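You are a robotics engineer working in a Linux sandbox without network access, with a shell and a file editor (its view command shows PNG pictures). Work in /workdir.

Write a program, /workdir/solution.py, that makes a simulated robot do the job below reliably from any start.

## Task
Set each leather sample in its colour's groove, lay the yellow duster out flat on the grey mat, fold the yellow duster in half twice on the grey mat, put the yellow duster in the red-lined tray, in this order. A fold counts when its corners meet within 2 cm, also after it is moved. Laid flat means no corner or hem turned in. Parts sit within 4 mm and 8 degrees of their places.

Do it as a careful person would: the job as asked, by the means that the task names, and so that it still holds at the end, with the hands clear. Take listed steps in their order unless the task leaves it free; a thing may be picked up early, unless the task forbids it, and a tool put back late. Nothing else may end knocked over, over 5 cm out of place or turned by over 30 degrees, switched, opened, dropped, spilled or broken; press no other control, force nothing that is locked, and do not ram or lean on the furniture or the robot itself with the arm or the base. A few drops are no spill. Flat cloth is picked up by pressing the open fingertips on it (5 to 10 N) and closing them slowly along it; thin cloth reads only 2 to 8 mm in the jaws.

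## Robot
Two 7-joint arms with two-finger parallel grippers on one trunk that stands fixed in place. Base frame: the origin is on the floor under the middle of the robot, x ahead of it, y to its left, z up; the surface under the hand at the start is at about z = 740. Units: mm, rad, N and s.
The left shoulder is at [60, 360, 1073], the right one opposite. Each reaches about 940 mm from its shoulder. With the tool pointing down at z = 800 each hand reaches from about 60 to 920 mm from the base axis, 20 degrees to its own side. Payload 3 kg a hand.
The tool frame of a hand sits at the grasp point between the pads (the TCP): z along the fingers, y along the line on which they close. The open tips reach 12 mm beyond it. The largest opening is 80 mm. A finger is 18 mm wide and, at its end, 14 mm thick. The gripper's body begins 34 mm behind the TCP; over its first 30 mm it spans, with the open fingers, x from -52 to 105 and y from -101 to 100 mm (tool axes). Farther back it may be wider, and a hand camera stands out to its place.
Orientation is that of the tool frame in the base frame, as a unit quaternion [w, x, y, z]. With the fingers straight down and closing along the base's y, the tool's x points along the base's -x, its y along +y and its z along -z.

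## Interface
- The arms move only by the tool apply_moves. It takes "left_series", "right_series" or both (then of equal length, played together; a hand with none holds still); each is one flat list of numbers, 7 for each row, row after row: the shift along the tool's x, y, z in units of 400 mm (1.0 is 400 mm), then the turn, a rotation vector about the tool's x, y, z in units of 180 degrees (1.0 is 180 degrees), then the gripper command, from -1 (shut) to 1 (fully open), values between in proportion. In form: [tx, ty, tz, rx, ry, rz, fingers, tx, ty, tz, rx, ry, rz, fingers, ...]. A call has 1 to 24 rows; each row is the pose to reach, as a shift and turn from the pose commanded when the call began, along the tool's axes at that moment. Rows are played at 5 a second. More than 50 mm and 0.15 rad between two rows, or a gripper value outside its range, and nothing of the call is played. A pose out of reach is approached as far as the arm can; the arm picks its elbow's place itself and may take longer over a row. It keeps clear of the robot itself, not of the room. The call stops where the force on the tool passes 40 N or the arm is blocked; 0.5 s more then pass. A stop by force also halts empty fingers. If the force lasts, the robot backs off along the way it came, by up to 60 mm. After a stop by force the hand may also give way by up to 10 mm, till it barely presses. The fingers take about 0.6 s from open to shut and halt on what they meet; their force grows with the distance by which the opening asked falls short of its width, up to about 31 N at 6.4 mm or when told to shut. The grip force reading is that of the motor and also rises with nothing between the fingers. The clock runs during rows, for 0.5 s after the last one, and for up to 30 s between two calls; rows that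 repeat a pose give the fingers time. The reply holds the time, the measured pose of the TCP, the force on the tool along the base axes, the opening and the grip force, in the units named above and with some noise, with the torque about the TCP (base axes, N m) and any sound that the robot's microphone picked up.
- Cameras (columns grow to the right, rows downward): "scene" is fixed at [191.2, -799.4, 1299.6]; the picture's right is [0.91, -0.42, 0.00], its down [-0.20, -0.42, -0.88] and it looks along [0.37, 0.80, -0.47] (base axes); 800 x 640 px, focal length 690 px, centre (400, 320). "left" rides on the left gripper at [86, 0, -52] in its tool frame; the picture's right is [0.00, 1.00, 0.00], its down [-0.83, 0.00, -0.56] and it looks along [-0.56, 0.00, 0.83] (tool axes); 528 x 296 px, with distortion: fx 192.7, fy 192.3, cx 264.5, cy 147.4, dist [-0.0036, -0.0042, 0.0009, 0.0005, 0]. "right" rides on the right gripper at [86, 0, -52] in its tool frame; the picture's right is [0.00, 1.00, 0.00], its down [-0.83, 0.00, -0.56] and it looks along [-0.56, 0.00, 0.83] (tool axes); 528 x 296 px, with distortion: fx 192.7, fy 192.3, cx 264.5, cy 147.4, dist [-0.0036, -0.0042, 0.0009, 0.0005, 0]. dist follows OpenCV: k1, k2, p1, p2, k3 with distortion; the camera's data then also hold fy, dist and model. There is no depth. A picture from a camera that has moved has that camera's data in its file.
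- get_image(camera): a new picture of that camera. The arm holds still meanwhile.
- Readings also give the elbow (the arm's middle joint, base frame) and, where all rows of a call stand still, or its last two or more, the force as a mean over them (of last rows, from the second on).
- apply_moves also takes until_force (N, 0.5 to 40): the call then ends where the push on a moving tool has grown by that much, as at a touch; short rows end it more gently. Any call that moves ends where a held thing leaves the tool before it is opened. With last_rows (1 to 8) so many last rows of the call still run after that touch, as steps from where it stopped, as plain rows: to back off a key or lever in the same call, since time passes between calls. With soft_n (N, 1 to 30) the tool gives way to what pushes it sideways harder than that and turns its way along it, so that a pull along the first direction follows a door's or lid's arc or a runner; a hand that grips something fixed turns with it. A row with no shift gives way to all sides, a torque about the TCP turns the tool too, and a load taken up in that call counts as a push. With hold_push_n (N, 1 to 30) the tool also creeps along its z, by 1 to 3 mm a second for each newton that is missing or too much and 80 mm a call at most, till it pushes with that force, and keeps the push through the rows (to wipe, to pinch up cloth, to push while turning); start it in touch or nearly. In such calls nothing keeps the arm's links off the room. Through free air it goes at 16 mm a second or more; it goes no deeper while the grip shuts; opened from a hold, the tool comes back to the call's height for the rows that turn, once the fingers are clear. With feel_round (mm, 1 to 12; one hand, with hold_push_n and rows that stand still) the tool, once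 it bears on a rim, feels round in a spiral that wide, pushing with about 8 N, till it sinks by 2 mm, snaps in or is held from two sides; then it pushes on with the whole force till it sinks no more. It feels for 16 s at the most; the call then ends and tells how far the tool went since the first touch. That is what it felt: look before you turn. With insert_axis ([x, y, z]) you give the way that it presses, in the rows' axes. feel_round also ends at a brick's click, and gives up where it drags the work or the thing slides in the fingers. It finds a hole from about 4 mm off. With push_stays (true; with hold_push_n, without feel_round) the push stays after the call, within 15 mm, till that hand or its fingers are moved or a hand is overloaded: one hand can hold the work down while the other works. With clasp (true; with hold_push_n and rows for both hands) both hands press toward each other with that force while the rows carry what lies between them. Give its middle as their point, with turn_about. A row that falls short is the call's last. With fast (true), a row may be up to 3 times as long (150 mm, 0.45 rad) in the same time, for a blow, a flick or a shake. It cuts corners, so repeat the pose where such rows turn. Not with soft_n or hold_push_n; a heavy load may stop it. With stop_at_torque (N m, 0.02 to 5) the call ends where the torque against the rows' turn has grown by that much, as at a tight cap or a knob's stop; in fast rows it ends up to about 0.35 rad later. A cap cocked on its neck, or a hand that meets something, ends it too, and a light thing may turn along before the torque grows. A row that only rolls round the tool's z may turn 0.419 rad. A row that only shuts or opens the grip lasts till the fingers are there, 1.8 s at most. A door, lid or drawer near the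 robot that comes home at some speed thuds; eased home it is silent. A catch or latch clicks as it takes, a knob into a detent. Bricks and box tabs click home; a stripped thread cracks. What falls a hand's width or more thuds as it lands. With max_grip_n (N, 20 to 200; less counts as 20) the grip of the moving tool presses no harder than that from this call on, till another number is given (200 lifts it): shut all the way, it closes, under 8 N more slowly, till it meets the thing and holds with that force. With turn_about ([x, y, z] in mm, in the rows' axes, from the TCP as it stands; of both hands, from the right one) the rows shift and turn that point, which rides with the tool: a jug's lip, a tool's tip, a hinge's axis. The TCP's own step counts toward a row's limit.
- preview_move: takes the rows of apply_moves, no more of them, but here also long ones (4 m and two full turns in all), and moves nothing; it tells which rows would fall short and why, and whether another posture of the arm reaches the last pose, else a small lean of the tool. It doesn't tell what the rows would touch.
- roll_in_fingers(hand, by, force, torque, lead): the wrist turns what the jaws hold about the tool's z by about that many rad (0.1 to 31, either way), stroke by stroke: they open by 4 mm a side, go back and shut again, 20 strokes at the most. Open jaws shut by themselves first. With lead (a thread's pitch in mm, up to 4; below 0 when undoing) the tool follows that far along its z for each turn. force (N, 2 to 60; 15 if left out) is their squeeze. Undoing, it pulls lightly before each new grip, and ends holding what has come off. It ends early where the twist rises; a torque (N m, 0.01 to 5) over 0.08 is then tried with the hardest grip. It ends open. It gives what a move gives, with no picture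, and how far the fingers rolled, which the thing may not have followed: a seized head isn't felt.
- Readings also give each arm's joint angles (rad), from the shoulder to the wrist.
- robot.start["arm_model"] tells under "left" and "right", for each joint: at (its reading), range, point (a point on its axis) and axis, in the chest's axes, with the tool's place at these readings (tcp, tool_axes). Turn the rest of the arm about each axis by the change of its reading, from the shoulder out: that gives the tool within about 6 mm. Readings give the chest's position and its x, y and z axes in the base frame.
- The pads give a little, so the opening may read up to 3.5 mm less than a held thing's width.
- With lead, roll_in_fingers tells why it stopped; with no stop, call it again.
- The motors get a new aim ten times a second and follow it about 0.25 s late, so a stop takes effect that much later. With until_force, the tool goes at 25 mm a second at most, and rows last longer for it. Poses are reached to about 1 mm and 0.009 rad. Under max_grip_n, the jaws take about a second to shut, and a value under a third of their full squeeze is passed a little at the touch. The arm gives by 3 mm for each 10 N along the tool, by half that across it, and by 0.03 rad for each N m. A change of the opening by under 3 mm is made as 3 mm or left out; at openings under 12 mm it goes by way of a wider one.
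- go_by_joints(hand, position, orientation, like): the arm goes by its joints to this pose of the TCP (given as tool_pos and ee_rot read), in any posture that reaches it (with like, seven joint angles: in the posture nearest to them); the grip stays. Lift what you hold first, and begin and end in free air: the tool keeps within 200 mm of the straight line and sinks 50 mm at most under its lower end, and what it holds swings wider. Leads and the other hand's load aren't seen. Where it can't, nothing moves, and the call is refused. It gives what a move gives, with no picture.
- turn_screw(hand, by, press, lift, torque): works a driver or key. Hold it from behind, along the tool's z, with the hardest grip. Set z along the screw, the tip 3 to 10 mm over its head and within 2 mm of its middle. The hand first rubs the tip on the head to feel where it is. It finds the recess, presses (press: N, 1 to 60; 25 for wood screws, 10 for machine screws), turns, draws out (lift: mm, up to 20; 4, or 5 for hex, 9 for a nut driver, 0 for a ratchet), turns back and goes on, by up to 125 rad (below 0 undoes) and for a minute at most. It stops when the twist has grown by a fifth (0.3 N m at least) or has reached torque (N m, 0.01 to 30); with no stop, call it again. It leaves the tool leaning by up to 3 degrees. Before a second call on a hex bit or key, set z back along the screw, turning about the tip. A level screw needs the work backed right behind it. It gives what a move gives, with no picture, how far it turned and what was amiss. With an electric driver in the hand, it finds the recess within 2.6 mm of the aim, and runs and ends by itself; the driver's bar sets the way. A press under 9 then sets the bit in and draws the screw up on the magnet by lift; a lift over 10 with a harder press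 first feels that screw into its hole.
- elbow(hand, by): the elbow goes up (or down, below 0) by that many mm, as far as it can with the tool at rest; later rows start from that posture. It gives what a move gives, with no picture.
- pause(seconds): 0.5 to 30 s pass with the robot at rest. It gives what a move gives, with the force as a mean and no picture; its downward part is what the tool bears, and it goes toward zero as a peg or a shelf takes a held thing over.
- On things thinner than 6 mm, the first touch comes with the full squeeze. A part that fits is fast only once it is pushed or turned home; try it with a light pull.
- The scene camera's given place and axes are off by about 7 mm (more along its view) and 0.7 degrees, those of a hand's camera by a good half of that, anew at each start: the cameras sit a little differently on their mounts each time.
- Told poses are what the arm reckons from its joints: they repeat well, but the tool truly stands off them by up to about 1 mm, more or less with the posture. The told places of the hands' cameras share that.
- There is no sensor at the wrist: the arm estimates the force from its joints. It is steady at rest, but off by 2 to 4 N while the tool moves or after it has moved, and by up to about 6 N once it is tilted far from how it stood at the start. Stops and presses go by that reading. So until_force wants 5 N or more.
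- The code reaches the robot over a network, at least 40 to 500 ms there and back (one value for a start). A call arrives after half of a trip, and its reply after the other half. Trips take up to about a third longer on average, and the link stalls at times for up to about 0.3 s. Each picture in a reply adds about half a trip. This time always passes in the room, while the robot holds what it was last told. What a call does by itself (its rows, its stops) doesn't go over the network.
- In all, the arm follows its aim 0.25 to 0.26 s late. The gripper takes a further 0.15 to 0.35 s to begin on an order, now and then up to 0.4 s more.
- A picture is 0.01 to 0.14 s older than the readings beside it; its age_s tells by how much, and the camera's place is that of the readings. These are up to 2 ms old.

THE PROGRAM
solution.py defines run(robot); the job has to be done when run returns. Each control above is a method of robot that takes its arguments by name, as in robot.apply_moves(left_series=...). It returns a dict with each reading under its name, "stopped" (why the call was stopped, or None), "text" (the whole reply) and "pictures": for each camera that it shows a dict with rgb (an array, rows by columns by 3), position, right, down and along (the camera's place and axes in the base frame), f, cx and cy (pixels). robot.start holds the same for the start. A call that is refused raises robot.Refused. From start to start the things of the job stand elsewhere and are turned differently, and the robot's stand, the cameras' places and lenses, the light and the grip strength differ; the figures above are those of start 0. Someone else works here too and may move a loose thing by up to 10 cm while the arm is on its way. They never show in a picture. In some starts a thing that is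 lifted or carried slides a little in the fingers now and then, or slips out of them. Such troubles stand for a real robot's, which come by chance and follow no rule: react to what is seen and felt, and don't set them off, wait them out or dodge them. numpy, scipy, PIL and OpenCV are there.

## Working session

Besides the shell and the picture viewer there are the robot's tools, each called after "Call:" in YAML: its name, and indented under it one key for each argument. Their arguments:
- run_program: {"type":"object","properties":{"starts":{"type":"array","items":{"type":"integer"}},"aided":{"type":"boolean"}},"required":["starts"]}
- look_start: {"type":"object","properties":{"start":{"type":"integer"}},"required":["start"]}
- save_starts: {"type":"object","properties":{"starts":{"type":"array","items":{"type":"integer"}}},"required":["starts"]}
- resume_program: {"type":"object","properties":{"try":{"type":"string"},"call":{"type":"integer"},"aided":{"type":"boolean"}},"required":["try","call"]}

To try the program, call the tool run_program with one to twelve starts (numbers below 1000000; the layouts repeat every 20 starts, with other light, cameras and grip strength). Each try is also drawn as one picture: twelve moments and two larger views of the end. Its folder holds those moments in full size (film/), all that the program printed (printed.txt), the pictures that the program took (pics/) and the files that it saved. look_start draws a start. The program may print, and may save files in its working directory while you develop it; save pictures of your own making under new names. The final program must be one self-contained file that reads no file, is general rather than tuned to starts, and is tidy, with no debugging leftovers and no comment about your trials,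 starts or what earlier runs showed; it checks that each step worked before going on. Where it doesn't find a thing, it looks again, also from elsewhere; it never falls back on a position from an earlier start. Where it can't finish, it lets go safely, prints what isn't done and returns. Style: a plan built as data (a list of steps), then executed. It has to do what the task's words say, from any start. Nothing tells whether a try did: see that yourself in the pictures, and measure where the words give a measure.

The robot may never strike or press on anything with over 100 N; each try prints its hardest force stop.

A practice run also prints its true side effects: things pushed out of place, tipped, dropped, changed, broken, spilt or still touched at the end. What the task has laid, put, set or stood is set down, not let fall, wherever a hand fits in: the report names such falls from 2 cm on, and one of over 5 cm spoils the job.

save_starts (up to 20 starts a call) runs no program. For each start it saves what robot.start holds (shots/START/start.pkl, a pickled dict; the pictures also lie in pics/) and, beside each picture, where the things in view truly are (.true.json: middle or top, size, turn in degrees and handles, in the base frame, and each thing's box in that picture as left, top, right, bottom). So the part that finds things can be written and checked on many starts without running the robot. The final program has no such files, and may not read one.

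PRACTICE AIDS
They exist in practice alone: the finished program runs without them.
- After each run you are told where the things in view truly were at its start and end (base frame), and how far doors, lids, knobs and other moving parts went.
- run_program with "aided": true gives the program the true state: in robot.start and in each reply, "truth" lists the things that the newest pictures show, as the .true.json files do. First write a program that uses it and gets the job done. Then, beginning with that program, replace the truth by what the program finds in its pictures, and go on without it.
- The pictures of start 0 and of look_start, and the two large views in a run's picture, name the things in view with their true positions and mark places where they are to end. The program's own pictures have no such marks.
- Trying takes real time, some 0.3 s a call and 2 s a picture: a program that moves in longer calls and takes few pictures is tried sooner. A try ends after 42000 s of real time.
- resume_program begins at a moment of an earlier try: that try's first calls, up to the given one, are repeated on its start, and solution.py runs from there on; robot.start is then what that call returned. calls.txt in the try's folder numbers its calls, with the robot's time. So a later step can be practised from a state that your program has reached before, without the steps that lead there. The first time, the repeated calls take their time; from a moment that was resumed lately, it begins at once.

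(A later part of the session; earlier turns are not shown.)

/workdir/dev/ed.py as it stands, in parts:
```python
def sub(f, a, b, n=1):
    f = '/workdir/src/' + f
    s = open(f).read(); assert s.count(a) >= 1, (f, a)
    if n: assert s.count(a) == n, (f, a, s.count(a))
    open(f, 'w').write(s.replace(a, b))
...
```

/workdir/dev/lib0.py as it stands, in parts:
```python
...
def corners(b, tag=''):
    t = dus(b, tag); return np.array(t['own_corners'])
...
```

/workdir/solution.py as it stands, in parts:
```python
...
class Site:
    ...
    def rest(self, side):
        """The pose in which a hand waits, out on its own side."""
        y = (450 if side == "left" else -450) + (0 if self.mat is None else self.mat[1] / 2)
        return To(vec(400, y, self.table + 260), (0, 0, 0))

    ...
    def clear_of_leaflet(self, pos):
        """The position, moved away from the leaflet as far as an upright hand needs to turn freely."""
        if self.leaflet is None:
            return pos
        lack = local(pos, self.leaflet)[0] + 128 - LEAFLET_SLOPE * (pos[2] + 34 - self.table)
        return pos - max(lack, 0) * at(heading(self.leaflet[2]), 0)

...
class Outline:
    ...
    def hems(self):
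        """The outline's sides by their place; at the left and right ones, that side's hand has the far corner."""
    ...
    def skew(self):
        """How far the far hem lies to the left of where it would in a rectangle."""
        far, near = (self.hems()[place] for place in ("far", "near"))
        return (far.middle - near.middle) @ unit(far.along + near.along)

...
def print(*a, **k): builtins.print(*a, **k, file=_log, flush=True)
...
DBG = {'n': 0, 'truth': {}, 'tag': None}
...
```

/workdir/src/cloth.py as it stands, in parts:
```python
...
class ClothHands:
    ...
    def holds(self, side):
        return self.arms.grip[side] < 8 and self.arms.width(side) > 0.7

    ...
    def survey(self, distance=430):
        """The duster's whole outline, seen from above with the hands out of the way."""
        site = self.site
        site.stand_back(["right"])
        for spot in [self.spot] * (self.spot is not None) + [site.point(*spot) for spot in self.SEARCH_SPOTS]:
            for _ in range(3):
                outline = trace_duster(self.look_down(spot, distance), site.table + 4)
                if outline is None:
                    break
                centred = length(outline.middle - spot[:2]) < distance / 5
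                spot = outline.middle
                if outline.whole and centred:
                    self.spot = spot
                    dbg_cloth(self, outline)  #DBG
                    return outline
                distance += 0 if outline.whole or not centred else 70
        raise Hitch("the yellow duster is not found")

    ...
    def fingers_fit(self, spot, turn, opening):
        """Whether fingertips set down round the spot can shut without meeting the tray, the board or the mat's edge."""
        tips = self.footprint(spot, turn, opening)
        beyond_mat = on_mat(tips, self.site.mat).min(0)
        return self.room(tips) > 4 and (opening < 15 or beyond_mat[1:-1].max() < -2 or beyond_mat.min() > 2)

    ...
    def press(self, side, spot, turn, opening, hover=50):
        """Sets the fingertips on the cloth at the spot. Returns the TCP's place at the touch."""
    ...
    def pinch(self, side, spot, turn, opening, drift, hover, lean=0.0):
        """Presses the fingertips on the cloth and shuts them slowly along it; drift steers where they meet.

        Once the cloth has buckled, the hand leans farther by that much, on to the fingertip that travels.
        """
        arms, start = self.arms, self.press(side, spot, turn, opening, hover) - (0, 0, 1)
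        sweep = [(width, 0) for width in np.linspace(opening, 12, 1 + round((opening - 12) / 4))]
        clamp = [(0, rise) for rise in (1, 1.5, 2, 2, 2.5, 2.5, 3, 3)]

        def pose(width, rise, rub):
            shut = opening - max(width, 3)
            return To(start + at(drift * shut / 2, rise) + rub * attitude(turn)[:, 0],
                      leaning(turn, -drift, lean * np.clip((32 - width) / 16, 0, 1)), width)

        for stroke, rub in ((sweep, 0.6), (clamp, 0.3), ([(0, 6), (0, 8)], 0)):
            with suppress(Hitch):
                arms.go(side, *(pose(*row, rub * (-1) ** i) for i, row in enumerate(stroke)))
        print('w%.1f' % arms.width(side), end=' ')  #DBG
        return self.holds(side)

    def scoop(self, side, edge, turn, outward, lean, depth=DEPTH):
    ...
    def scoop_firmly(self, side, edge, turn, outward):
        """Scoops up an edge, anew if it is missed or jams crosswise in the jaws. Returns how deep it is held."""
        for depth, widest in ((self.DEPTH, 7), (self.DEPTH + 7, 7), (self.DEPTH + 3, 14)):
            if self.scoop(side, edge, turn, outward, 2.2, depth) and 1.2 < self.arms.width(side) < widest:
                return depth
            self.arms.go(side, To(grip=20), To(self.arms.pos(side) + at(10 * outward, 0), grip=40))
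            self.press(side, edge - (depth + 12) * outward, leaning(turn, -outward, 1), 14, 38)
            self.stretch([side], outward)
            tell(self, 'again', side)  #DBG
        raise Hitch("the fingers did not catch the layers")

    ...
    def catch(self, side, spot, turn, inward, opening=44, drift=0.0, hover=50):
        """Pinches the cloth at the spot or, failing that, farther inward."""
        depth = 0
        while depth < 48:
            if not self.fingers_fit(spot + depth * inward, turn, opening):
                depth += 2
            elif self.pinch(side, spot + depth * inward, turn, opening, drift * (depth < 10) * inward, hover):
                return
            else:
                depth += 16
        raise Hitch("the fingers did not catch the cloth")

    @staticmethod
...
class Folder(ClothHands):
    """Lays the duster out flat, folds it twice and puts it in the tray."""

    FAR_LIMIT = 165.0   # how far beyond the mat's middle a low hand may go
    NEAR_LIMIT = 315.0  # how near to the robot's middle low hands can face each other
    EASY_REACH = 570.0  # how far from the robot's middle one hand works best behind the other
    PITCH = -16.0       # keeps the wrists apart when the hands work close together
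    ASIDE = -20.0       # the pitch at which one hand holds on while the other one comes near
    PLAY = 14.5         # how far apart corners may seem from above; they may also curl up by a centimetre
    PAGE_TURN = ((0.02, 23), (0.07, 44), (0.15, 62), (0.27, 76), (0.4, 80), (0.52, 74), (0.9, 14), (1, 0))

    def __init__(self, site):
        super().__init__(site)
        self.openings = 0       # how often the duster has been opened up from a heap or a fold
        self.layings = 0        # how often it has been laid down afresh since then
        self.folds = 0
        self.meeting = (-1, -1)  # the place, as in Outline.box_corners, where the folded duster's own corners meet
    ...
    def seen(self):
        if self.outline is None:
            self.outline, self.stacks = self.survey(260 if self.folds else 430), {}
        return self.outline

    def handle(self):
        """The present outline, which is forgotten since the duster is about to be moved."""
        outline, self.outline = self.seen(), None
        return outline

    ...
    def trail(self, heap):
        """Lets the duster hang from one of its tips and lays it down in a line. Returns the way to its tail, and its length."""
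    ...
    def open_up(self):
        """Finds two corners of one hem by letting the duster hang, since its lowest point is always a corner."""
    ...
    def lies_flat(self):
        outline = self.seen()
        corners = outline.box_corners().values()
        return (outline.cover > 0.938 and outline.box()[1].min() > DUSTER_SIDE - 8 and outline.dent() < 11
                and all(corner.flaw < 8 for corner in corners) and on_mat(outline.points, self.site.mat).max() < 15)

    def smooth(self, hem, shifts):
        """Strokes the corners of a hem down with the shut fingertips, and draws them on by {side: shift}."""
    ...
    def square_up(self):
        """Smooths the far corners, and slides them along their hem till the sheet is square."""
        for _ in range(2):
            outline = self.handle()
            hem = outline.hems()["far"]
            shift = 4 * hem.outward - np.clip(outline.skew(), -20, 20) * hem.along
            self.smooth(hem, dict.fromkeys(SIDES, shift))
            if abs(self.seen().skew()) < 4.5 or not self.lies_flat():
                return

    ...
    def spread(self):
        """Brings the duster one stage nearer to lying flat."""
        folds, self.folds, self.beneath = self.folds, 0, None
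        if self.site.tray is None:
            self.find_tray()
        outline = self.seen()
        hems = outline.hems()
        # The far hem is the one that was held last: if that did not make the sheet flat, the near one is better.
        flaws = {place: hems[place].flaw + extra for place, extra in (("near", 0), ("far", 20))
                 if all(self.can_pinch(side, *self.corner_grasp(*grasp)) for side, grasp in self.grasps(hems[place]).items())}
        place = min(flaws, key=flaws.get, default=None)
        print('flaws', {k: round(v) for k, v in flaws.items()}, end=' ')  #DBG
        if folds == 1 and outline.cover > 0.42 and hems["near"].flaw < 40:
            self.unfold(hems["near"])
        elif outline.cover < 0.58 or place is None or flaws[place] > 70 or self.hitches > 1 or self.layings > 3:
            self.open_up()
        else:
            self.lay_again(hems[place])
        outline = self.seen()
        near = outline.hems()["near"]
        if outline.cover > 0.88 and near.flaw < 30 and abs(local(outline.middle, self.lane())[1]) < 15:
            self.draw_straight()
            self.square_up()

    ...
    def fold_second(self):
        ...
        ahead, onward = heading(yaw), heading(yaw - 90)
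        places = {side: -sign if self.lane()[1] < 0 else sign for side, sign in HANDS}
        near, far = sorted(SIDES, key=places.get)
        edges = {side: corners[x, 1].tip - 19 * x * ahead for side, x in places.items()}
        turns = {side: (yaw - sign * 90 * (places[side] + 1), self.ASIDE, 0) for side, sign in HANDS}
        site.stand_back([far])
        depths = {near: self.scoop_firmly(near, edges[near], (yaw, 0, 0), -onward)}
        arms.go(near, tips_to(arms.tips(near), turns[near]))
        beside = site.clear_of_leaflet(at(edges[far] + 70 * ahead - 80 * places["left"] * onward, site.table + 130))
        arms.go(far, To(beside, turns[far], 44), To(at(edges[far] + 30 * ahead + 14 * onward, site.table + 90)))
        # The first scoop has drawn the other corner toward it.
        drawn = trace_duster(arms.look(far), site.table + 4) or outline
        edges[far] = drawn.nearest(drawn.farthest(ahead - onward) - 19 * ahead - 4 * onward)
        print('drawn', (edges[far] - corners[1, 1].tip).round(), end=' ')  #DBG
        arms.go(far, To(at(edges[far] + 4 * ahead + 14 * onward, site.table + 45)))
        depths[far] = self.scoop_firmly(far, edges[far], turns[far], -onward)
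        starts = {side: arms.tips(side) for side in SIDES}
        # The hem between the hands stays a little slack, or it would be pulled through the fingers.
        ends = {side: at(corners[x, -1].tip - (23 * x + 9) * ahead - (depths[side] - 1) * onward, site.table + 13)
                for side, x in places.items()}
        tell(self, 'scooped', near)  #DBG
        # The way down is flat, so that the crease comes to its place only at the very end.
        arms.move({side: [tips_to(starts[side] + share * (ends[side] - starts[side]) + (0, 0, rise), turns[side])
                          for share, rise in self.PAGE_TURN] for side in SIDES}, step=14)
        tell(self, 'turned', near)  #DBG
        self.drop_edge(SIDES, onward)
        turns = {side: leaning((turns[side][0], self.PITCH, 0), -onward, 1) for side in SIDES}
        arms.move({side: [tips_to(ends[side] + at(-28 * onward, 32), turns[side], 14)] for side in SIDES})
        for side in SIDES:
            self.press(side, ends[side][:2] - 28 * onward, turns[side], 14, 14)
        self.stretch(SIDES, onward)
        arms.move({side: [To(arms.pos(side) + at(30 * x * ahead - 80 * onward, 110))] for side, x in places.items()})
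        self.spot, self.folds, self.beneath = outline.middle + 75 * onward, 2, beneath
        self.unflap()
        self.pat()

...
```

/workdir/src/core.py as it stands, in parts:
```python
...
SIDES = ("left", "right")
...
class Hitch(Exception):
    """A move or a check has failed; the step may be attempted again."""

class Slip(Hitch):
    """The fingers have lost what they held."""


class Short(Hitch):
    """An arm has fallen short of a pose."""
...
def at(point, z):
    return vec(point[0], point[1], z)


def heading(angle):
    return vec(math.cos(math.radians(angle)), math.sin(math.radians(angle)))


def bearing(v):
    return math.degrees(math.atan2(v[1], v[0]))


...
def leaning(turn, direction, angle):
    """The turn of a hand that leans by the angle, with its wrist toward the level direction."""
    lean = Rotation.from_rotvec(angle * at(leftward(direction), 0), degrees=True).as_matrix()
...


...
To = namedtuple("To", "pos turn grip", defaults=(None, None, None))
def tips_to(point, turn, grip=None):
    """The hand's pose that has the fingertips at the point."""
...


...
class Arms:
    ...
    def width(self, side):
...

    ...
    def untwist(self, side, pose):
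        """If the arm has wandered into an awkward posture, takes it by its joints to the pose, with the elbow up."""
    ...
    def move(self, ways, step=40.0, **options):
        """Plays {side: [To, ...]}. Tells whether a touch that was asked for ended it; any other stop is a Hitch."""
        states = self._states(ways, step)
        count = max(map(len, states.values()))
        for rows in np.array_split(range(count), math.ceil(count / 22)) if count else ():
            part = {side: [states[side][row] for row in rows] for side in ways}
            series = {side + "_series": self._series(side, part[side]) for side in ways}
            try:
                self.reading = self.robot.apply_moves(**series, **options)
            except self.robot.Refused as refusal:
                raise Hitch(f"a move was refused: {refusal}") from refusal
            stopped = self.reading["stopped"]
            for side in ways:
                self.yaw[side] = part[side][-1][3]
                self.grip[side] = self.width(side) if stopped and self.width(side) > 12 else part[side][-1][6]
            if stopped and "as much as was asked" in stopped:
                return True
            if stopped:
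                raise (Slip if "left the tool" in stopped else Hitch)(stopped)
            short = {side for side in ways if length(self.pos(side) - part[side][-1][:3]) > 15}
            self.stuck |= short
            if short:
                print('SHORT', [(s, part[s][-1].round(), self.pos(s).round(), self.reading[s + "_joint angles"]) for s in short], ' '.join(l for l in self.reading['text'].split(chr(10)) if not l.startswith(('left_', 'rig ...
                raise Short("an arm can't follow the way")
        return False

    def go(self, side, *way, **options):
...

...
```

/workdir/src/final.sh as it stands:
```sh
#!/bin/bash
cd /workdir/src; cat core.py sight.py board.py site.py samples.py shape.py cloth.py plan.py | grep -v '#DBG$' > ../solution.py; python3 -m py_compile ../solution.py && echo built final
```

```bash
cd /workdir/src; sed -n 250,345p cloth.py; cat site.py
```

```text
                if pose is None:
                    break
                if distance < 300 and length(pose[:2] - spot[:2]) < 25:
                    site.tray = pose
                    return
                spot = pose
        raise Hitch("the red-lined tray is not found")

    def lane(self):
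        """The frame along whose x axis the duster is laid: on the mat, and between the board and the tray."""
        site = self.site
        right = site.extent(site.board, BOARD_HALF_SIZE)[1] + 164
        left = min(site.extent(site.tray, TRAY_HALF_SIZE)[0] - 178, 28)
        y = np.clip(-0.1 * site.mat[1] - 5, right, left) if right < left else (right + left) / 2
        return np.r_[site.point(0, np.clip(y, -45, 34))[:2], site.mat[2]]

    # ---- from a heap to an open sheet

    def trail(self, heap):
        """Lets the duster hang from one of its tips and lays it down in a line. Returns the way to its tail, and its length."""
        site, arms = self.site, self.arms
        # A folded duster opens best from where its corners meet. After a hitch, another side is tried.
        bias = 0.2 * heading(bearing(self.meeting) + 100 * self.hitches)
        offsets, depth = heap.points - heap.middle, (30, 52, 70)[min(self.openings, 1 + self.hitches % 2)]
        for tip in heap.points[np.argsort(-np.linalg.norm(offsets, axis=1) - offsets @ bias)]:
            inward = unit(heap.middle - tip)
            spot, turn = tip + depth * inward, self.across(leftward(inward), -20)
            if self.can_pinch("left", spot, turn):
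                break
        else:
            raise Hitch("the duster is out of reach")
        print('tip', dbg_corner(tip), end=' ')  #DBG
        self.catch("left", spot, turn, inward, hover=90)
        here, start, end = arms.pos("left"), site.point(-70, -90, 390), site.point(140, 300, 30)
        start -= overreach("left", start, (0, 0, 0))
        yaw = bearing(start - end)
        arms.go("left", To(at(here + 0.2 * (start - here), site.table + 200)),
                To(at(here + 0.5 * (start - here), start[2]), (yaw, 0, 0)), To(start), step=30)
        arms.go("right", To(at(start - (0, 230, 0), site.table + 175), (90, -28, 0), 44))
        drop = hanging_length(arms.look("right"), arms.tips("left"))
        print('hang', drop, end=' ')  #DBG
        arms.go("left", To(at((start + end) / 2, site.table + 230)),
                To(at(end + 0.08 * (start - end), end[2] + 15), (yaw, self.ASIDE, 0)), To(end), step=30)
        self.spot = site.point(60, 130)
        return unit((start - end)[:2]), drop

    def open_up(self):
        """Finds two corners of one hem by letting the duster hang, since its lowest point is always a corner."""
        site, arms, lane = self.site, self.arms, self.lane()
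        tailward, drop = self.trail(self.handle())
        self.openings, self.layings = self.openings + 1, 0
        rope = self.glance("right", site.point(0, 20))
        first = rope.corner(rope.farthest(tailward), 45)
        print('A', round(first.angle), np.round(first.runs), round(first.blunt), round(length(first.tip - arms.pos("left")[:2])), dbg_corner(first.tip), end=' ')  #DBG
        if length(first.tip - arms.pos("left")[:2]) < 215:
            raise Hitch("no corner has come free")
        self.take_corner("right", first, int(np.argmax(first.runs)), site.mat[2] + 70)
        self.hang_and_lay(lane, max(drop - 35, self.between_hands()[1]), 130, -13)
        here = arms.pos("left")
        arms.go("left", To(grip=20), To(grip=50), To(here + (0, 0, 1), grip=60), To(here + (0, 0, 70)),
                To(here + (-40, 110, 170)), step=25)

        sail = self.glance("left", placed(vec(0, 60), lane))
        held = arms.pos("right")[:2]
        second = sail.corner(sail.farthest(-heading(lane[2])), 50)
        print('D', round(second.angle), np.round(second.runs), round(second.blunt), round(length(second.tip - held)), dbg_corner(second.tip), end=' ')  #DBG
        if length(second.tip - held) < 200:
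            raise Hitch("no second corner has come free")
        # Two corners may lie on each other here; with both fingertips on the cloth only the upper one is caught.
        edge = second.edge_toward(held)
        deeper = 18 * (second.angle > 115 or second.blunt > 12)
        spot = second.tip + (26 + deeper) * second.hems[edge] + (38 + deeper) * second.inward(edge)
        arms.go("left", To(at(spot + 70 * unit(spot - held), site.table + 200), (bearing(held - spot), -6.5, 0)))
        arms.go("right", To(turn=(bearing(spot - held), self.ASIDE, 0)))
        self.catch("left", spot, (bearing(held - spot), -6.5, 0), second.inward(edge), 40)
        self.lay_out()

    def hang_and_lay(self, frame, widest, end, pitch):
        """Hangs the duster from both hands, pulls it taut and draws it down on to the mat, to x = end of the frame."""
        start = end - 320
        self.raise_and_carry(frame, start, 295, self.between_hands()[1], pitch, 0.4)
        print('span %.0f' % self.between_hands()[1], end='>')  #DBG
        taut = self.both(self.pair(frame, start, 295, widest, pitch=pitch), step=3, until_force=5.5)
        span = self.between_hands()[1] - 4 * taut
        print('%.0f' % span, end=' ')  #DBG
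        self.both(self.pair(frame, start, 294, span, pitch=pitch), self.pair(frame, end - 40, 38, span, pitch=pitch),
                  self.pair(frame, end, 23, span, pitch=pitch), step=22)
        self.spot = placed(vec(end - 130, 0), frame)
        return span

    def lay_out(self):
        """Lays down the duster, held by the corners of a hem."""
        lane, end = self.lane(), self.FAR_LIMIT - 40
        self.wipe_off(lane, end, self.hang_and_lay(lane, 264, end, -6), 40, 21)
        self.hitches = 0



# ---------------------------------------------------------------- the workplace

class Site:
    """The arms, and what is known of the table that they work on."""

    SURVEY_SPOTS = ((540, 0), (620, 150), (620, -150), (420, 150), (420, -150))

    def __init__(self, robot):
        self.arms = Arms(robot)
        self.table = USUAL_TABLE
        self.mat = None
        self.leaflet = None
        self.board = None
        self.tray = None
        self.contact = {}       # each hand's TCP height when its fingertips touch the mat
        self.calibrated = False

    def point(self, x, y, z=None):
        """A point given in the mat's frame, with its height over the table."""
        return at(placed(vec(x, y), self.mat), self.table + (MAT_THICKNESS if z is None else z))

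    def extent(self, pose, half_size):
        """The least and the greatest y, in the mat's frame, of a rectangular thing."""
        ys = local(placed(np.array([(1, 1), (1, -1), (-1, 1), (-1, -1)]) * half_size, pose), self.mat)[:, 1]
        return ys.min(), ys.max()

    def raised(self, side, height=130):
        """The hand's place, but at least that high over the table."""
        here = self.arms.pos(side)
        return at(here, max(here[2], self.table + height))

    def rest(self, side):
        """The pose in which a hand waits, out on its own side."""
        y = (450 if side == "left" else -450) + (0 if self.mat is None else self.mat[1] / 2)
        return To(vec(400, y, self.table + 260), (0, 0, 0))

    def stand_back(self, sides=SIDES):
        """Raises both hands, and takes the given ones to their rest."""
        self.arms.move({side: [To(self.raised(side))] for side in SIDES})
        for side in SIDES:
            self.arms.untwist(side, self.rest(side))
        self.arms.move({side: [self.rest(side)] for side in sides})

    def has_bearings(self):
        return self.calibrated

    def get_bearings(self):
        """Finds the mat, feels its height with each hand, and calibrates each hand's camera on its edges."""
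        arms, poses = self.arms, []
        for side, other, sign in (("left", "right", -1), ("right", "left", 1)):
            self.stand_back([other])
            arms.go(side, To(self.raised(side, 300), grip=44))
            if self.mat is None:
                self.mat = self.search_mat(side)
            views = []
            for x, y, distance, yaw, pitch in ((0, 0, 450, 0, 23), (0, 0, 340, 90, 23), (70, 0, 300, 165, 23),
                                               (90, 20, 210, 90, 0), (110, 0, 210, 0, 0)):
                arms.go(side, vantage(self.point(x, sign * y), distance, sign * yaw, pitch))
                views.append(arms.look(side))
            arms.gain[side] = grey_gain(views[0], self.mat, self.point(0, 0)[2])
            self.feel_mat(side)
            views = [View(view.picture, np.zeros(6), arms.gain[side]) for view in views]
            try:
                pose, arms.mount[side] = calibrate(views, self.mat, self.contact[side] - TIP)
            except Hitch:
                self.mat = None
                raise
            poses.append(pose)
            self.mat = np.mean(poses, axis=0)
            print(side, "[]", self.contact[side], end=" ")  #DBG
        self.table = np.mean(list(self.contact.values())) - TIP - MAT_THICKNESS
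        self.calibrated = True

    def search_mat(self, side):
        for spot in self.SURVEY_SPOTS:
            self.arms.go(side, vantage(at(spot, self.table), 470, 0))
            pose = spot_mat(self.arms.look(side), self.table + MAT_THICKNESS)
            if pose is not None:
                return pose
        raise Hitch("the grey mat is not found")

    def feel_mat(self, side):
        spot, level = self.point(0, 40), self.table + MAT_THICKNESS + TIP
        self.arms.go(side, To(at(spot, level + 40), (0, 0, 0)), To(at(spot, level + 12)))
        self.contact[side] = self.arms.touch(side, spot, (0, 0, 0), level - 12, level + 6)[2]
        self.arms.go(side, To(at(spot, level + 100)))

    def clearance(self, pos, turn):
        """How far the hand's body stays in front of the leaflet at this pose."""
        if self.leaflet is None:
            return math.inf
        body = [(x, sign * y, -34) for x, y in ((-52, 25), (-30, 101), (30, 101), (108, 25)) for sign in (-1, 1)]
        points = pos + np.array(body) @ attitude(turn).T
        own = local(points, self.leaflet)
        gaps = LEAFLET_SLOPE * (points[:, 2] - self.table) - own[:, 0]
        return gaps.min() if np.abs(own[:, 1]).min() < LEAFLET_HALF_WIDTH + 20 else math.inf

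    def clear_of_leaflet(self, pos):
        """The position, moved away from the leaflet as far as an upright hand needs to turn freely."""
        if self.leaflet is None:
            return pos
        lack = local(pos, self.leaflet)[0] + 128 - LEAFLET_SLOPE * (pos[2] + 34 - self.table)
        return pos - max(lack, 0) * at(heading(self.leaflet[2]), 0)

    def travel(self, side, pose, height):
        """Takes a hand to the pose, rising to that height over the table first, and keeps it off the leaflet."""
        raised = self.raised(side, height)
        over = at(pose.pos, max(pose.pos[2], self.table + height))
        aloft = bool(pose.pos[2] > self.table + 130)
        with suppress(*[Short] * aloft):
            self.arms.go(side, To(raised), To(self.clear_of_leaflet(raised)),
                         pose._replace(pos=self.clear_of_leaflet(over)), To(over), pose)
        if aloft:
            self.arms.untwist(side, pose)
```

```bash
cd /workdir/src; cat shape.py debug.py x10.py xr.py build.sh; cat ../m.sh ../n.sh; cat ../dev/ed.py
```

```text
# ---------------------------------------------------------------- seeing: duster and tray

DUSTER_SIDE = 298.0
TRAY_HALF_SIZE, TRAY_WALL, TRAY_FLOOR, TRAY_HEIGHT = 100.0, 6.0, 4.0, 24.0

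Stack = namedtuple("Stack", "tip setbacks")     # the outermost corner of layers; how far the top one ends short of it


class Corner(namedtuple("Corner", "tip hems runs blunt")):
    """A corner of an outline: the ways of its two edges, how far each runs straight, and how much its tip lacks."""

    @property
    def angle(self):
        return math.degrees(math.acos(np.clip(self.hems[0] @ self.hems[1], -1, 1)))

    @property
    def flaw(self):
        """How much, roughly in mm, it differs from a square corner that lies flat."""
        return self.blunt + max(abs(self.angle - 90) - 5, 0) / 2

    def edge_toward(self, point):
        """Which of the two edges leads toward the point."""
        return int(np.argmax(np.array(self.hems) @ (point[:2] - self.tip)))

    def inward(self, edge):
        """The direction from that edge into the cloth."""
        return leftward(self.hems[edge]) * (1 if edge == 0 else -1)


class Hem(namedtuple("Hem", "ends along outward")):
    """A side of the sheet: the corner for each hand, the way from the right one to the left one, and the way out."""

    @property
    def middle(self):
        return (self.ends["left"].tip + self.ends["right"].tip) / 2

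    @property
    def flaw(self):
        """How much, roughly in mm, it differs from a whole hem that lies flat."""
        left, right = self.ends["left"], self.ends["right"]
        return left.flaw + right.flaw + max(DUSTER_SIDE - 6 - length(left.tip - right.tip), 0) / 1.5

    def turn(self, sign):
        """The turn of the left (sign 1) or right (-1) hand at which it faces the other along the hem."""
        return wrap(bearing(self.along) - 90) - sign * 90, 0, 0


class Outline:
    """The duster's silhouette from above, as points 2 mm apart, counter-clockwise."""

    SPACING = 2.0

    def __init__(self, border, whole, view, z):
        walked = np.r_[0, np.cumsum(np.linalg.norm(np.diff(border, axis=0, append=border[:1]), axis=1))]
        steps = np.arange(0, walked[-1], self.SPACING)
        self.points = np.stack([np.interp(steps, walked[:-1], border[:, i]) for i in (0, 1)], -1)
        self.whole, self.view, self.z = whole, view, z
        moments = cv2.moments(self.points.astype(np.float32))
        self.middle = vec(moments["m10"], moments["m01"]) / moments["m00"]
        self.cover = moments["m00"] / DUSTER_SIDE ** 2

    def farthest(self, direction):
        return self.points[np.argmax(self.points @ direction[:2])]

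    def nearest(self, point):
        return self.points[np.argmin(np.linalg.norm(self.points - point[:2], axis=1))]

    def corner(self, near, reach=60.0):
        """The corner at the outline's point nearest to near, from lines along the next reach mm on both sides."""
        index = np.argmin(np.linalg.norm(self.points - near[:2], axis=1))
        lines, runs = [], []
        for sense in (1, -1):
            ahead = np.roll(self.points, -index, axis=0)[::sense][:len(self.points) // 2]
            part = ahead[min(5, len(ahead) - 3):round(reach / self.SPACING)]
            way = np.linalg.svd(part - part.mean(0))[2][0]
            lines.append((part.mean(0), way * np.sign(way @ (part[-1] - part[0]))))
            runs.append(self.straight_run(ahead[3:]))
        (first, first_way), (second, second_way) = lines
        tip = self.points[index]
        if abs(first_way @ second_way) < 0.8:
            tip = first + first_way * ((second - first) @ leftward(second_way)) / (first_way @ leftward(second_way))
        return Corner(tip, (first_way, second_way), runs, np.linalg.norm(self.points - tip, axis=1).min())

    @staticmethod
    def straight_run(points):
        """How far the points follow a nearly straight line from the first."""
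        run = 0.0
        for count in range(6, len(points), 3):
            chord = points[count] - points[0]
            if np.abs((points[:count] - points[0]) @ leftward(unit(chord))).max() > 3 + length(chord) / 25:
                break
            run = length(chord)
        return run

    def box(self):
        """The pose, within 45 degrees of the base's axes, and the size of the tightest rectangle round the outline."""
        yaw = wrap(cv2.minAreaRect(self.points.astype(np.float32))[2], 90)
        own = local(self.points, vec(0, 0, yaw))
        return np.r_[placed((own.max(0) + own.min(0)) / 2, vec(0, 0, yaw)), yaw], np.ptp(own, axis=0)

    def box_corners(self):
        """The outline's corners by their place: {(x sign, y sign): Corner}."""
        yaw = self.box()[0][2]
        return {signs: self.corner(self.farthest(placed(signs, vec(0, 0, yaw))), 80)
                for signs in ((1, 1), (-1, 1), (-1, -1), (1, -1))}

    def hems(self):
        """The outline's sides by their place; at the left and right ones, that side's hand has the far corner."""
        corners, hems = self.box_corners(), {}
        for place, left, right in (("far", (1, 1), (1, -1)), ("near", (-1, 1), (-1, -1)),
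                                   ("left", (1, 1), (-1, 1)), ("right", (-1, -1), (1, -1))):
            way = corners[left].tip - corners[right].tip
            along = way / max(length(way), 1e-6)
            hems[place] = Hem({"left": corners[left], "right": corners[right]}, along,
                              leftward(along) * (-1 if place == "far" else 1))
        return hems

    def skew(self):
        """How far the far hem lies to the left of where it would in a rectangle."""
        far, near = (self.hems()[place] for place in ("far", "near"))
        return (far.middle - near.middle) @ unit(far.along + near.along)

    def dent(self):
        """How far the outline strays from the straight lines between its four corners."""
        tips = np.array([corner.tip for corner in self.box_corners().values()], np.float32)
        return max(abs(cv2.pointPolygonTest(tips, tuple(point), True)) for point in self.points[::3])

    def inner_edges(self):
        """The area (square mm) of dark lines well inside the outline, as cast by a turned-in corner or a short layer."""
        plan = Plan(self.view, self.middle, 400, self.z, 1.0)
        light = np.log(plan.rgb.mean(-1) + 8)
        xx, xy, yy = (ndimage.gaussian_filter(light, 1.8, order=order) for order in ((2, 0), (1, 1), (0, 2)))
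        hollow = (xx + yy) / 2 + np.hypot((xx - yy) / 2, xy)
        cells = np.round(self.points - plan.origin)[:, ::-1].astype(np.int32)
        depth = ndimage.distance_transform_edt(cv2.fillPoly(np.zeros(light.shape, np.uint8), [cells], 1))
        return int(np.sum((hollow > 0.0062) & (depth > 14)))

    def stack(self, rough, ways):
        """The layers at a corner that lies roughly there, with the two ways into the cloth along its edges."""
        near = self.points[np.linalg.norm(self.points - self.nearest(rough), axis=1) < 50]
        tip, steps, setbacks = (near @ ways.T).min(0) @ ways, np.arange(-6, 45, 0.5), []
        for inward, along in (ways, ways[::-1]):
            grid = at(tip, self.z) + steps[:, None, None] * at(along, 0) + steps[:, None] * at(inward, 0)
            rgb = self.view.colours(self.view.project(grid))
            # The top layer's edge is where the shadow on the layers beneath it ends.
            rise = ndimage.gaussian_filter(np.log(rgb[..., :2].mean(-1) + 8), (3, 2), order=(0, 1))
            edges = (rise > 0.009) & (rise == ndimage.maximum_filter1d(rise, 9))
            edges &= ndimage.distance_transform_edt(is_yellow(rgb)) > 10
            setbacks.append(np.median((edges * steps).max(1)[(steps > 8) & (steps < 34)]))
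        return Stack(tip, np.array(setbacks))


def is_yellow(rgb):
    _, red, yellow = np.moveaxis(tones(rgb), -1, 0)
    return (red > -0.15) & (yellow - 1.5 * np.maximum(red, 0.1) > 0.36)


def hanging_length(view, top):
    """How far the duster hangs down from the point, as seen from the side; what is above the picture counts as cloth."""
    drops, sideways = np.arange(150, 400, 2), at(leftward(unit((top - view.eye)[:2])), 0)
    pixels = view.project(top + np.arange(-80, 81, 2)[:, None] * sideways - drops[:, None, None] * vec(0, 0, 1))
    return drops[(view.shows(pixels) & is_yellow(view.colours(pixels))).sum(1) > 1].max(initial=200)


def trace_duster(view, z):
    """The outline of the duster in a view, taken at the level z, or None."""
    plan = Plan(view, view.eye, 1200, z, 1.5)
    yellow = plan.seen & is_yellow(plan.rgb)
    labels, count = ndimage.label(ndimage.binary_opening(yellow, iterations=2))
    sizes = np.bincount(labels.ravel())[1:] * plan.scale ** 2
    if count == 0 or sizes.max() < 3000:
        return None
    cloth = ndimage.binary_fill_holes(labels == 1 + np.argmax(sizes))
    cloth = ndimage.binary_dilation(cloth, iterations=4, mask=yellow)
    # On the dark mat the true edge lies where the colour is half way, which is farther in.
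    shine = plan.rgb[..., :2].mean(-1) - plan.rgb[..., 2]
    cloth &= (shine > 0.5 * ndimage.maximum_filter(shine, 7)) | ndimage.binary_erosion(cloth, iterations=3)
    border = max(cv2.findContours(cloth.astype(np.uint8), cv2.RETR_EXTERNAL, cv2.CHAIN_APPROX_NONE)[0], key=len)
    border = ndimage.gaussian_filter1d(plan.point(border[:, 0, ::-1]), 1.0, axis=0, mode="wrap")
    return Outline(border, plan.seen[ndimage.binary_dilation(cloth, iterations=3)].all(), view, z)


def spot_tray(view, table):
    """The pose of the tray with the red lining, or None."""
    plan = Plan(view, view.eye, 1200, table + TRAY_FLOOR, 2.5)
    light, red, yellow = np.moveaxis(tones(plan.rgb), -1, 0)
    lining = plan.seen & (red > 0.38) & (yellow < red - 0.05) & (light < view.white() - 0.7)

    def shape(points):
        distance = square_distance(points, TRAY_HALF_SIZE - TRAY_WALL)
        return share((distance < 0) & (distance > -20)) - share((distance > 0) & (distance < 12))

    pose, score = plan.peak(*plan.match(lining, shape, 160, range(-45, 45, 2)))
    spot_tray.info = score  #DBG
    return pose if score > 0.4 else None


# ---------------------------------------------------------------- DEBUG
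import pickle, sys, base64, traceback, time as _time
_T0 = _time.time()
np.set_printoptions(precision=2, suppress=True, linewidth=200)
import builtins
_log = open('log.txt', 'w')
def print(*a, **k): builtins.print(*a, **k, file=_log, flush=True)
_look, _move = Arms.look, Arms.move
DBG = {'n': 0, 'truth': {}, 'tag': None}
def _note(r):
    for t in (r.get('truth') or []): DBG['truth'][t['name']] = t
def look(self, side, tag=None):
    r = self.robot.get_image(camera=side); _note(r)
    p = r['pictures'][side]; d = dict(p)
    d['reading'] = {k: v for k, v in self.reading.items() if k not in ('pictures', 'text', 'truth')}
    d['truth'] = r.get('truth'); d['mount'] = self.mount[side]; d['gain'] = self.gain[side]; d['side'] = side; d['grip'] = self.grip[side]
    f = sys._getframe(1)
    while f.f_code.co_name in ('lies_flat', 'look_from', 'look_down', 'survey', 'glance', 'seen', 'handle'): f = f.f_back
    name = '%03d_%s_%s' % (DBG['n'], side[0], tag or f.f_code.co_name.strip('<>')); DBG['n'] += 1
    pickle.dump(d, open(name + '.pkl', 'wb'))
    v = View(p, self.mount[side], self.gain[side]); v.name = name
    return v
def move(self, ways, *a, **k):
    b4 = {s: self.pos(s) for s in ways}
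    try:
        r = _move(self, ways, *a, **k)
        return r
    except Hitch as e:
        f = sys._getframe(1); st = []
        while f and len(st) < 4: st.append(f'{f.f_code.co_name}:{f.f_lineno}'); f = f.f_back
        print('STOP', self.reading['time_s'], st, str(e)[:110])
        if 'its limit' in str(e): print('FORCE', [(s, b4[s], self.pos(s), self.turn(s).round(), self.width(s), self.reading[s + '_ft_force'], self.reading[s + '_joint angles']) for s in ways], str(e)[110:400])
        raise
    finally:
        _note(self.reading)
Arms.look, Arms.move = look, move
def T(name):
    for k, t in DBG['truth'].items():
        if k.startswith(name): return t
NAMES = ('tan', 'black', 'red l', 'teal', 'brown', 'silver', 'pink')
def tpose(n):
    t = T(NAMES[n]); return t and np.r_[placed(vec(-4.1, 0), vec(*t['centre'][:2], t['yaw'])), t['yaw']]
def dbg_board():
    B = T('grooved'); bp = vec(*B['centre'][:2], B['yaw'])
    for n in range(7):
        t = T(NAMES[n])
        if t: print(NAMES[n][:3], (local(tpose(n), bp) - (GROOVE_APEXES[n], 0)).round(1), wrap(t['yaw'] - B['yaw']), t['tilt'], t['foot_top_z'][1] - B['foot_top_z'][1], end=' | ')
    print()
def ckpt(tag, *objs):
    a = objs[0].arms; a.wait()
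    skip = ('arms', 'site', 'robot', 'reading', 'sorter')
    st = [{k: (('Board', tuple(v)) if isinstance(v, Board) else v) for k, v in vars(o).items() if k not in skip} for o in (a,) + objs]
    pickle.dump({'t': a.reading['time_s'], 'st': st, 'pos': np.r_[a.pos('left'), a.pos('right')], 'only': False}, open(f'ck_{tag}.state', 'wb'))
def restore(blob, *objs):
    a = objs[0].arms; a.wait()
    for c in pickle.loads(base64.b64decode(blob)):
        if length(c['pos'] - np.r_[a.pos('left'), a.pos('right')]) < 1.0 or c['only']:
            for o, s in zip((a,) + objs, c['st']):
                for k, v in s.items(): setattr(o, k, Board(*v[1]) if isinstance(v, tuple) and len(v) and isinstance(v[0], str) and v[0] == 'Board' else v)
            return
def dbg_corner(tip):
    c = np.array(T('yellow')['own_corners']); d = np.linalg.norm(c[:, :2] - tip, axis=1)
    return '#%d:%.0f' % (d.argmin(), d.min())
def offs():
    c = np.array(T('yellow')['own_corners']); o = DBG.get('order')
    if o is None: return ''
    B2, T2, T1, B1 = c[o]; f = lambda v: '%d,%d,%d' % tuple(v)
    if length(B1 - B2) > 150: return 'T2 %s T1 %s' % (f(T2 - B2), f(T1 - B1))
    return 'T2 %s T1 %s B1 %s max %.0f' % (f(T2 - B2), f(T1 - B2), f(B1 - B2), np.linalg.norm(c[:, None] - c, axis=-1).max())
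def tell(f, tag, side='left'):
    f.arms.look(side, tag); print('(%s %s)' % (tag, offs()), end=' ')
def dbg_cloth(f, o=None):
    t = T('yellow'); c = np.array(t['own_corners'])
    if t['lies_open'] > 0.9: DBG['order'] = [int(np.argmax(c[:, :2] @ d)) for d in ((1, 1), (-1, 1), (-1, -1), (1, -1))]
    s = '[%d' % (DBG['n'] - 1)
    if o is not None:
        s += ' %.2f' % o.cover
        if o.cover > 0.925 or f.folds: s += ' %dx%d %s d%.0f f%s' % (*o.box()[1], 'r%d' % o.inner_edges() if f.folds else 'k%.0f' % o.skew(), o.dent(), ','.join('%.0f' % k.flaw for k in o.box_corners().values()))
    if f.folds: s += ' ' + offs()
    print(s + ']', end=' ')
def quick(robot):
    _note(robot.start)
    site = Site(robot); fo = Folder(site)
    site.stand_back(); site.arms.go('left', vantage(vec(540, 100, 740), 470, 0, grip=44)); v = site.arms.look('left')
    m = T('grey mat'); site.mat = vec(*m['top'][:2], wrap(m['yaw'], 90)); site.contact = {'left': 754.1, 'right': 754.1}
    site.arms.gain['left'] = grey_gain(v, site.mat, 742)
    B = T('grooved'); site.board = vec(*B['centre'][:2], B['yaw']); t = T('red-lined'); site.tray = vec(*t['centre'][:2], wrap(t['yaw'], 90))
    return site, fo
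def scene(a, tag):
    r = a.robot.get_image(camera='scene'); _note(r); cv2.imwrite('sc_%s.png' % tag, np.asarray(r['pictures']['scene']['rgb'])[..., ::-1])
    c = np.array(T('yellow')['own_corners']); s = [x for x in SIDES if a.grip[x] < 8]
def closeups(f, tip, inward):
    f.site.stand_back(['right'])
    f.site.travel('left', vantage(at(tip + 15 * inward, 746), 150, 0, 23, 44), 60); f.arms.look('left', 'close')
    f.site.travel('left', vantage(at(tip + 15 * inward, 746), 150, 0, 23, 44)._replace(pos=at(tip + 5 * inward, 800), turn=(bearing(inward), 0, 0)), 60); f.arms.look('left', 'oblique')
class Enough(Exception): pass
def run(robot):
  try:
    _note(robot.start); pickle.dump(robot.start['pictures']['scene']['position'], open('scene.pos', 'wb'))
    site = Site(robot); fo = Folder(site); so = Sorter(site)
    _sp = fo.spread
    def spread():
        if site.arms.reading['time_s'] > 1350: raise Enough()
        _sp()
    fo.spread = spread
    plan = build_plan(site, so, fo)
    if execute(plan[:1]): return
    so.check_board(); execute(plan[8:9])
    while site.arms.reading['time_s'] < 1200:
        fo.folds = 0; fo.outline = None
        print('UNDONE' if execute(plan[9:13]) else 'DONE', site.arms.reading['time_s'])
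  except Enough: pass
  except Exception as e: print(traceback.format_exc()[-400:])
  print(round(_time.time() - _T0))
def resume(robot, folds):
    _note(robot.start)
    site = Site(robot); fo = Folder(site); a = site.arms
    f = np.array(robot.get_image(camera='scene')['pictures']['scene']['position'])
    CAL = min(CALS, key=lambda c: length(c['f'] - f))
    for s in SIDES: a.mount[s], a.gain[s] = map(np.array, CAL[s])
    DBG['truth'].update(CAL['truth']); a.look('left')
    m = T('grey mat'); site.mat = vec(*m['top'][:2], wrap(m['yaw'], 90)); site.contact = dict(CAL['contact']); site.calibrated = True
    B = T('grooved'); site.board = vec(*B['centre'][:2], B['yaw']); t = T('red-lined'); site.tray = vec(*t['centre'][:2], wrap(t['yaw'], 90))
    DBG['order'] = ([None] + [o for t, o in CAL['order'] if t <= robot.start['time_s']])[-1]
    fo.folds = folds; fo.spot = np.array(T('yellow')['own_corners']).mean(0)[:2]
    return site, fo, a
def snap(fo, tag, side='left'):
    fo.arms.look(side, tag); dbg_cloth(fo); scene(fo.arms, tag)
def gaps():
    c = np.array(T('yellow')['own_corners']); return sorted(round(length(c[i] - c[j])) for i, j in ((0, 3), (1, 2), (0, 1), (2, 3), (0, 2), (1, 3)))
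def rel():
    c = np.array(T('yellow')['own_corners']); print('   rel', (c - c.mean(0)).round().astype(int).tolist())
def snap(fo, tag, side='left', sc=False):
    fo.arms.look(side, tag); print(tag, end=' '); dbg_cloth(fo)
    if sc: scene(fo.arms, tag)
def cs(): print('   ', str(np.array(T('yellow')['own_corners']).astype(int).tolist()).replace(', ', ' '))
P = {}
def pf(fo, tag):
    a = fo.arms; a.look('left', tag)
    c = np.array(T('yellow')['own_corners']); B2, T2, T1, B1 = c[DBG['order']]
    d = (a.pos('left') - c.mean(0))[:2]; fr = vec(0, 0, bearing(d) - 45)
    f = lambda v: '%d,%d,%d' % (*np.round(local(v, fr)), v[2])
    print(tag, 'dir %.0f hand %.0f z %.0f L %.0f: T2 %s T1 %s B1 %s' % (bearing(d), a.turn('left')[0] + 90, a.pos('left')[2] - 740, length(d), f(T2 - B2), f(T1 - B2), f(B1 - B2)))
#!/bin/bash
cd /workdir/src; cat "$@" > ../solution.py; python3 -m py_compile ../solution.py && echo built
#!/bin/bash
# usage: m.sh RUN  -> compact log
for f in /workdir/runs/$1*/log.txt; do echo "== $(basename $(dirname $f))"; grep -v "^$" $f | sed -E 's/untwist \[[^]]*\] \[[^]]*\] None//g; s/\((turned|open|taken|hang|st) [^)]*\)//g; s/; the commanded pose.*//; s/, .(execute|run|<mod|_run)[^]]*\]/]/; s/\x27//g; s/ +/ /g; s/SHORT.*/SHORT/; s/ f[0-9]+,[0-9]+,[0-9]+,[0-9]+//g; s/Could not [a-z -]* yet: /!/; s/\(the readings.*//; s/^>> //; s/flaws \{[^}]*\}//' | grep -v "^!" | grep -v "^\[[0-9]* [0-9.]*\] *$"; done
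#!/bin/bash
/workdir/m.sh "$1" | python3 -c "
import sys,re
t=sys.stdin.read()
t=re.sub(r'get_bearings:.*\n|make_room:.*\n|slid .*\n|FORCE .*\n|SHORT\n| o 0|\((laid|scooped|got|down|again) [^)]*\)','',t)
t=re.sub(r'STOP [\d.]+ \[([^\]]*)\] (stopped in row \d+ )?',lambda m:'STOP '+m[1].split(', ')[-1].split(':')[0]+' ',t)
out=[]
for l in t.split('\n'):
    if l.startswith('spread'):
        l=re.sub(r'tip \S+|hang \d+|[AD] \d+ \[[^\]]*\] \d+ \d+ \S+|span \S+|w[1-9][\d.]*','',l); l='~'+l[7:]
        l=re.sub(r'\[\d+ 0\.[0-5]\d\] *(?=.*\[)','.',l); l=re.sub(r'\[\d+ 0\.9\d[^\]]*\] *(?=\[)','+',l)
    out.append(re.sub(' +',' ',l).strip())
print('\n'.join(out).replace('\n~',' ~').replace('fold_first','F1').replace('fold_second','F2').replace('put_away','PUT'))
"
def sub(f, a, b, n=1):
    f = '/workdir/src/' + f
    s = open(f).read(); assert s.count(a) >= 1, (f, a)
    if n: assert s.count(a) == n, (f, a, s.count(a))
    open(f, 'w').write(s.replace(a, b))
def cut(f, a, b, new):
    """replace from a up to (not including) b; b None = to the end"""
    f = '/workdir/src/' + f
    s = open(f).read(); assert s.count(a) == 1, (a, s.count(a))
    i = s.index(a); j = len(s) if b is None else s.index(b, i + 1)
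    open(f, 'w').write(s[:i] + new + s[j:])
```

```bash
cd /workdir/src; cp cloth.py cloth_v8.bak; cat x26.py x27.py; PYTHONPATH=../dev python3 - <<'E'
from ed import *
sub('cloth.py','''        beside = site.clear_of_leaflet(at(edges[far] + 70 * ahead - 80 * places["left"] * onward, site.table + 130))
        arms.go(far, To(beside, turns[far], 44), To(at(edges[far] + 30 * ahead + 14 * onward, site.table + 90)))
''','''        beside = site.clear_of_leaflet(at(edges[far] + 70 * ahead - 80 * places["left"] * onward, site.table + 130))
        with suppress(Short):
            arms.go(far, To(beside, turns[far], 44))
        arms.untwist(far, site.rest(far))
        arms.go(far, To(beside, turns[far], 44), To(at(edges[far] + 30 * ahead + 14 * onward, site.table + 90)))
''')
sub('cloth.py','''        turns = {side: leaning((turns[side][0], self.PITCH, 0), -onward, 1) for side in SIDES}
        arms.move({side: [tips_to(ends[side] + at(-28 * onward, 32), turns[side], 14)] for side in SIDES})
        for side in SIDES:
            self.press(side, ends[side][:2] - 28 * onward, turns[side], 14, 14)
''','''        turns = {side: leaning(turns[side], -onward, 1) for side in SIDES}
        spots = {side: corners[x, -1].tip - 18 * x * ahead - (depths[side] + 27) * onward for side, x in places.items()}
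        arms.move({side: [tips_to(at(spots[side], site.table + 45), turns[side], 14)] for side in SIDES})
        for side in SIDES:
            self.press(side, spots[side], turns[side], 14, 14)
''')
sub('cloth.py','''    PITCH = -16.0       # keeps the wrists apart when the hands work close together
    ASIDE = -20.0       # the pitch at which one hand holds on while the other one comes near
''','''    ASIDE = -20.0       # the pitch that keeps the wrists apart when the hands work close together
''')
sub('cloth.py','''    def trail(self, heap):
''','''    def trail(self, heap, toward):
''')
sub('cloth.py','''        # A folded duster opens best from where its corners meet. After a hitch, another side is tried.
        bias = 0.2 * heading(bearing(self.meeting) + 100 * self.hitches)
        offsets, depth = heap.points - heap.middle, (30, 52, 70)[min(self.openings, 1 + self.hitches % 2)]
''','''        # A tip toward the given bearing is preferred; after hitches, other sides are tried.
        bias = 0.2 * heading(toward + (0, 0, 70, -70)[self.hitches % 4])
        offsets, depth = heap.points - heap.middle, 52 if self.openings else 30
''')
sub('cloth.py','def open_up(self):','def open_up(self, toward):')
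sub('cloth.py','self.trail(self.handle())','self.trail(self.handle(), toward)')
sub('cloth.py','''            self.open_up()
''','''            self.open_up(bearing(self.meeting) if folds == 2 else 200)
''')
sub('cloth.py','''            if not self.fingers_fit(spot + depth * inward, turn, opening):
                depth += 2
            elif self.pinch(side, spot + depth * inward, turn, opening, drift * (depth < 10) * inward, hover):
                return
            else:
                depth += 16
''','''            if not self.fingers_fit(spot + depth * inward, turn, opening):
                depth += 2
            elif self.pinch(side, spot + depth * inward, turn, opening, drift * (depth < 10) * inward, hover):
                return
            else:
                self.arms.go(side, To(grip=20))
                depth += 16
''')
sub('cloth.py','''        print('w%.1f' % arms.width(side), end=' ')  #DBG
        return self.holds(side)
''','''        print('w%.1f' % arms.width(side), end=' ')  #DBG
        return self.holds(side) and arms.width(side) > 1.2
''')
sub('cloth.py','and 1.2 < self.arms.width(side) < widest','and self.arms.width(side) < widest')
sub('cloth.py','''        for _ in range(2):
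            outline = self.handle()
            hem = outline.hems()["far"]
            shift = 4 * hem.outward - np.clip(outline.skew(), -20, 20) * hem.along
            self.smooth(hem, dict.fromkeys(SIDES, shift))
            if abs(self.seen().skew()) < 4.5 or not self.lies_flat():
''','''        for _ in range(3):
            outline = self.handle()
            hem = outline.hems()["far"]
            shift = 4 * hem.outward - np.clip(outline.skew() + 3, -20, 20) * hem.along
            self.smooth(hem, dict.fromkeys(SIDES, shift))
            if abs(self.seen().skew() + 1) < 3 or not self.lies_flat():
''')
sub('core.py','''class Slip(Hitch):
    """The fingers have lost what they held."""


''','')
sub('core.py','raise (Slip if "left the tool" in stopped else Hitch)(stopped)','raise Hitch(stopped)')
E
grep -n "Slip" *.py | grep -v "^x"; grep -o "w[01]\.[0-9]" /workdir/runs/119*/log.txt -h | sort | uniq -c; ./final.sh; awk 'length>130' ../solution.py | wc -l; awk 'length>120' ../solution.py | wc -l; wc ../solution.py
```

```text
def run(robot):
  try:
    site, fo, a = resume(robot, 2)
    fo.put_away(); print(fo.is_put_away(), local(fo.seen().points, site.tray).min(0), local(fo.seen().points, site.tray).max(0), fo.seen().box()[0][2] - site.tray[2])
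  except Exception as e: print(traceback.format_exc()[-300:])
def run(robot):
    site = Site(robot); a = site.arms
    for x, y, tr, tl in ((455, -70, (0, -20, 0), (-180, -20, 0)), (455, 140, (0, -20, 0), (-180, -20, 0)), (455, -70, (0, -20, 0), leaning((-180, -20, 0), vec(0, 1), 8)),
                      (455, -70, leaning((0, -20, 0), vec(0, -1), 10), (-180, -20, 0)), (455, -70, (0, -25, 0), (-180, -25, 0)), (415, -70, (0, -20, 0), (-180, -20, 0)), (495, -70, (0, -20, 0), (-180, -20, 0)), (455, -70, (0, -10, 0), (-180, -20, 0))):
      print('\n', x, y, np.round(tr), np.round(tl), end=': ')
      try:
        site.stand_back()
        a.go('right', To(vec(x, y, 880), tr, 0), To(vec(x, y, 790)))
        a.go('left', To(vec(x + 190, 200, 900), tl, 0), To(vec(x + 190, y, 850)), To(vec(x + 160, y, 790)))
        for span in range(140, 75, -10):
            a.go('left', To(vec(x + span, y, 790), tl))
            print('%d:%.0f/%.2f' % (span, a.pos('left')[0] - x, a.reading['left_joint angles'][2]), end=' ')
      except Hitch as e: pass
      with suppress(Hitch): a.go('left', To(vec(x + 190, y + 30, 850)), To(vec(x + 150, 250, 900)))
     20 w0.0
      2 w0.2
      2 w0.4
      1 w0.6
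      5 w0.8
      2 w1.0
      3 w1.5
      4 w1.6
      5 w1.7
      8 w1.8
     32 w1.9
built final
2
18
  2050  12716 103830 ../solution.py
```

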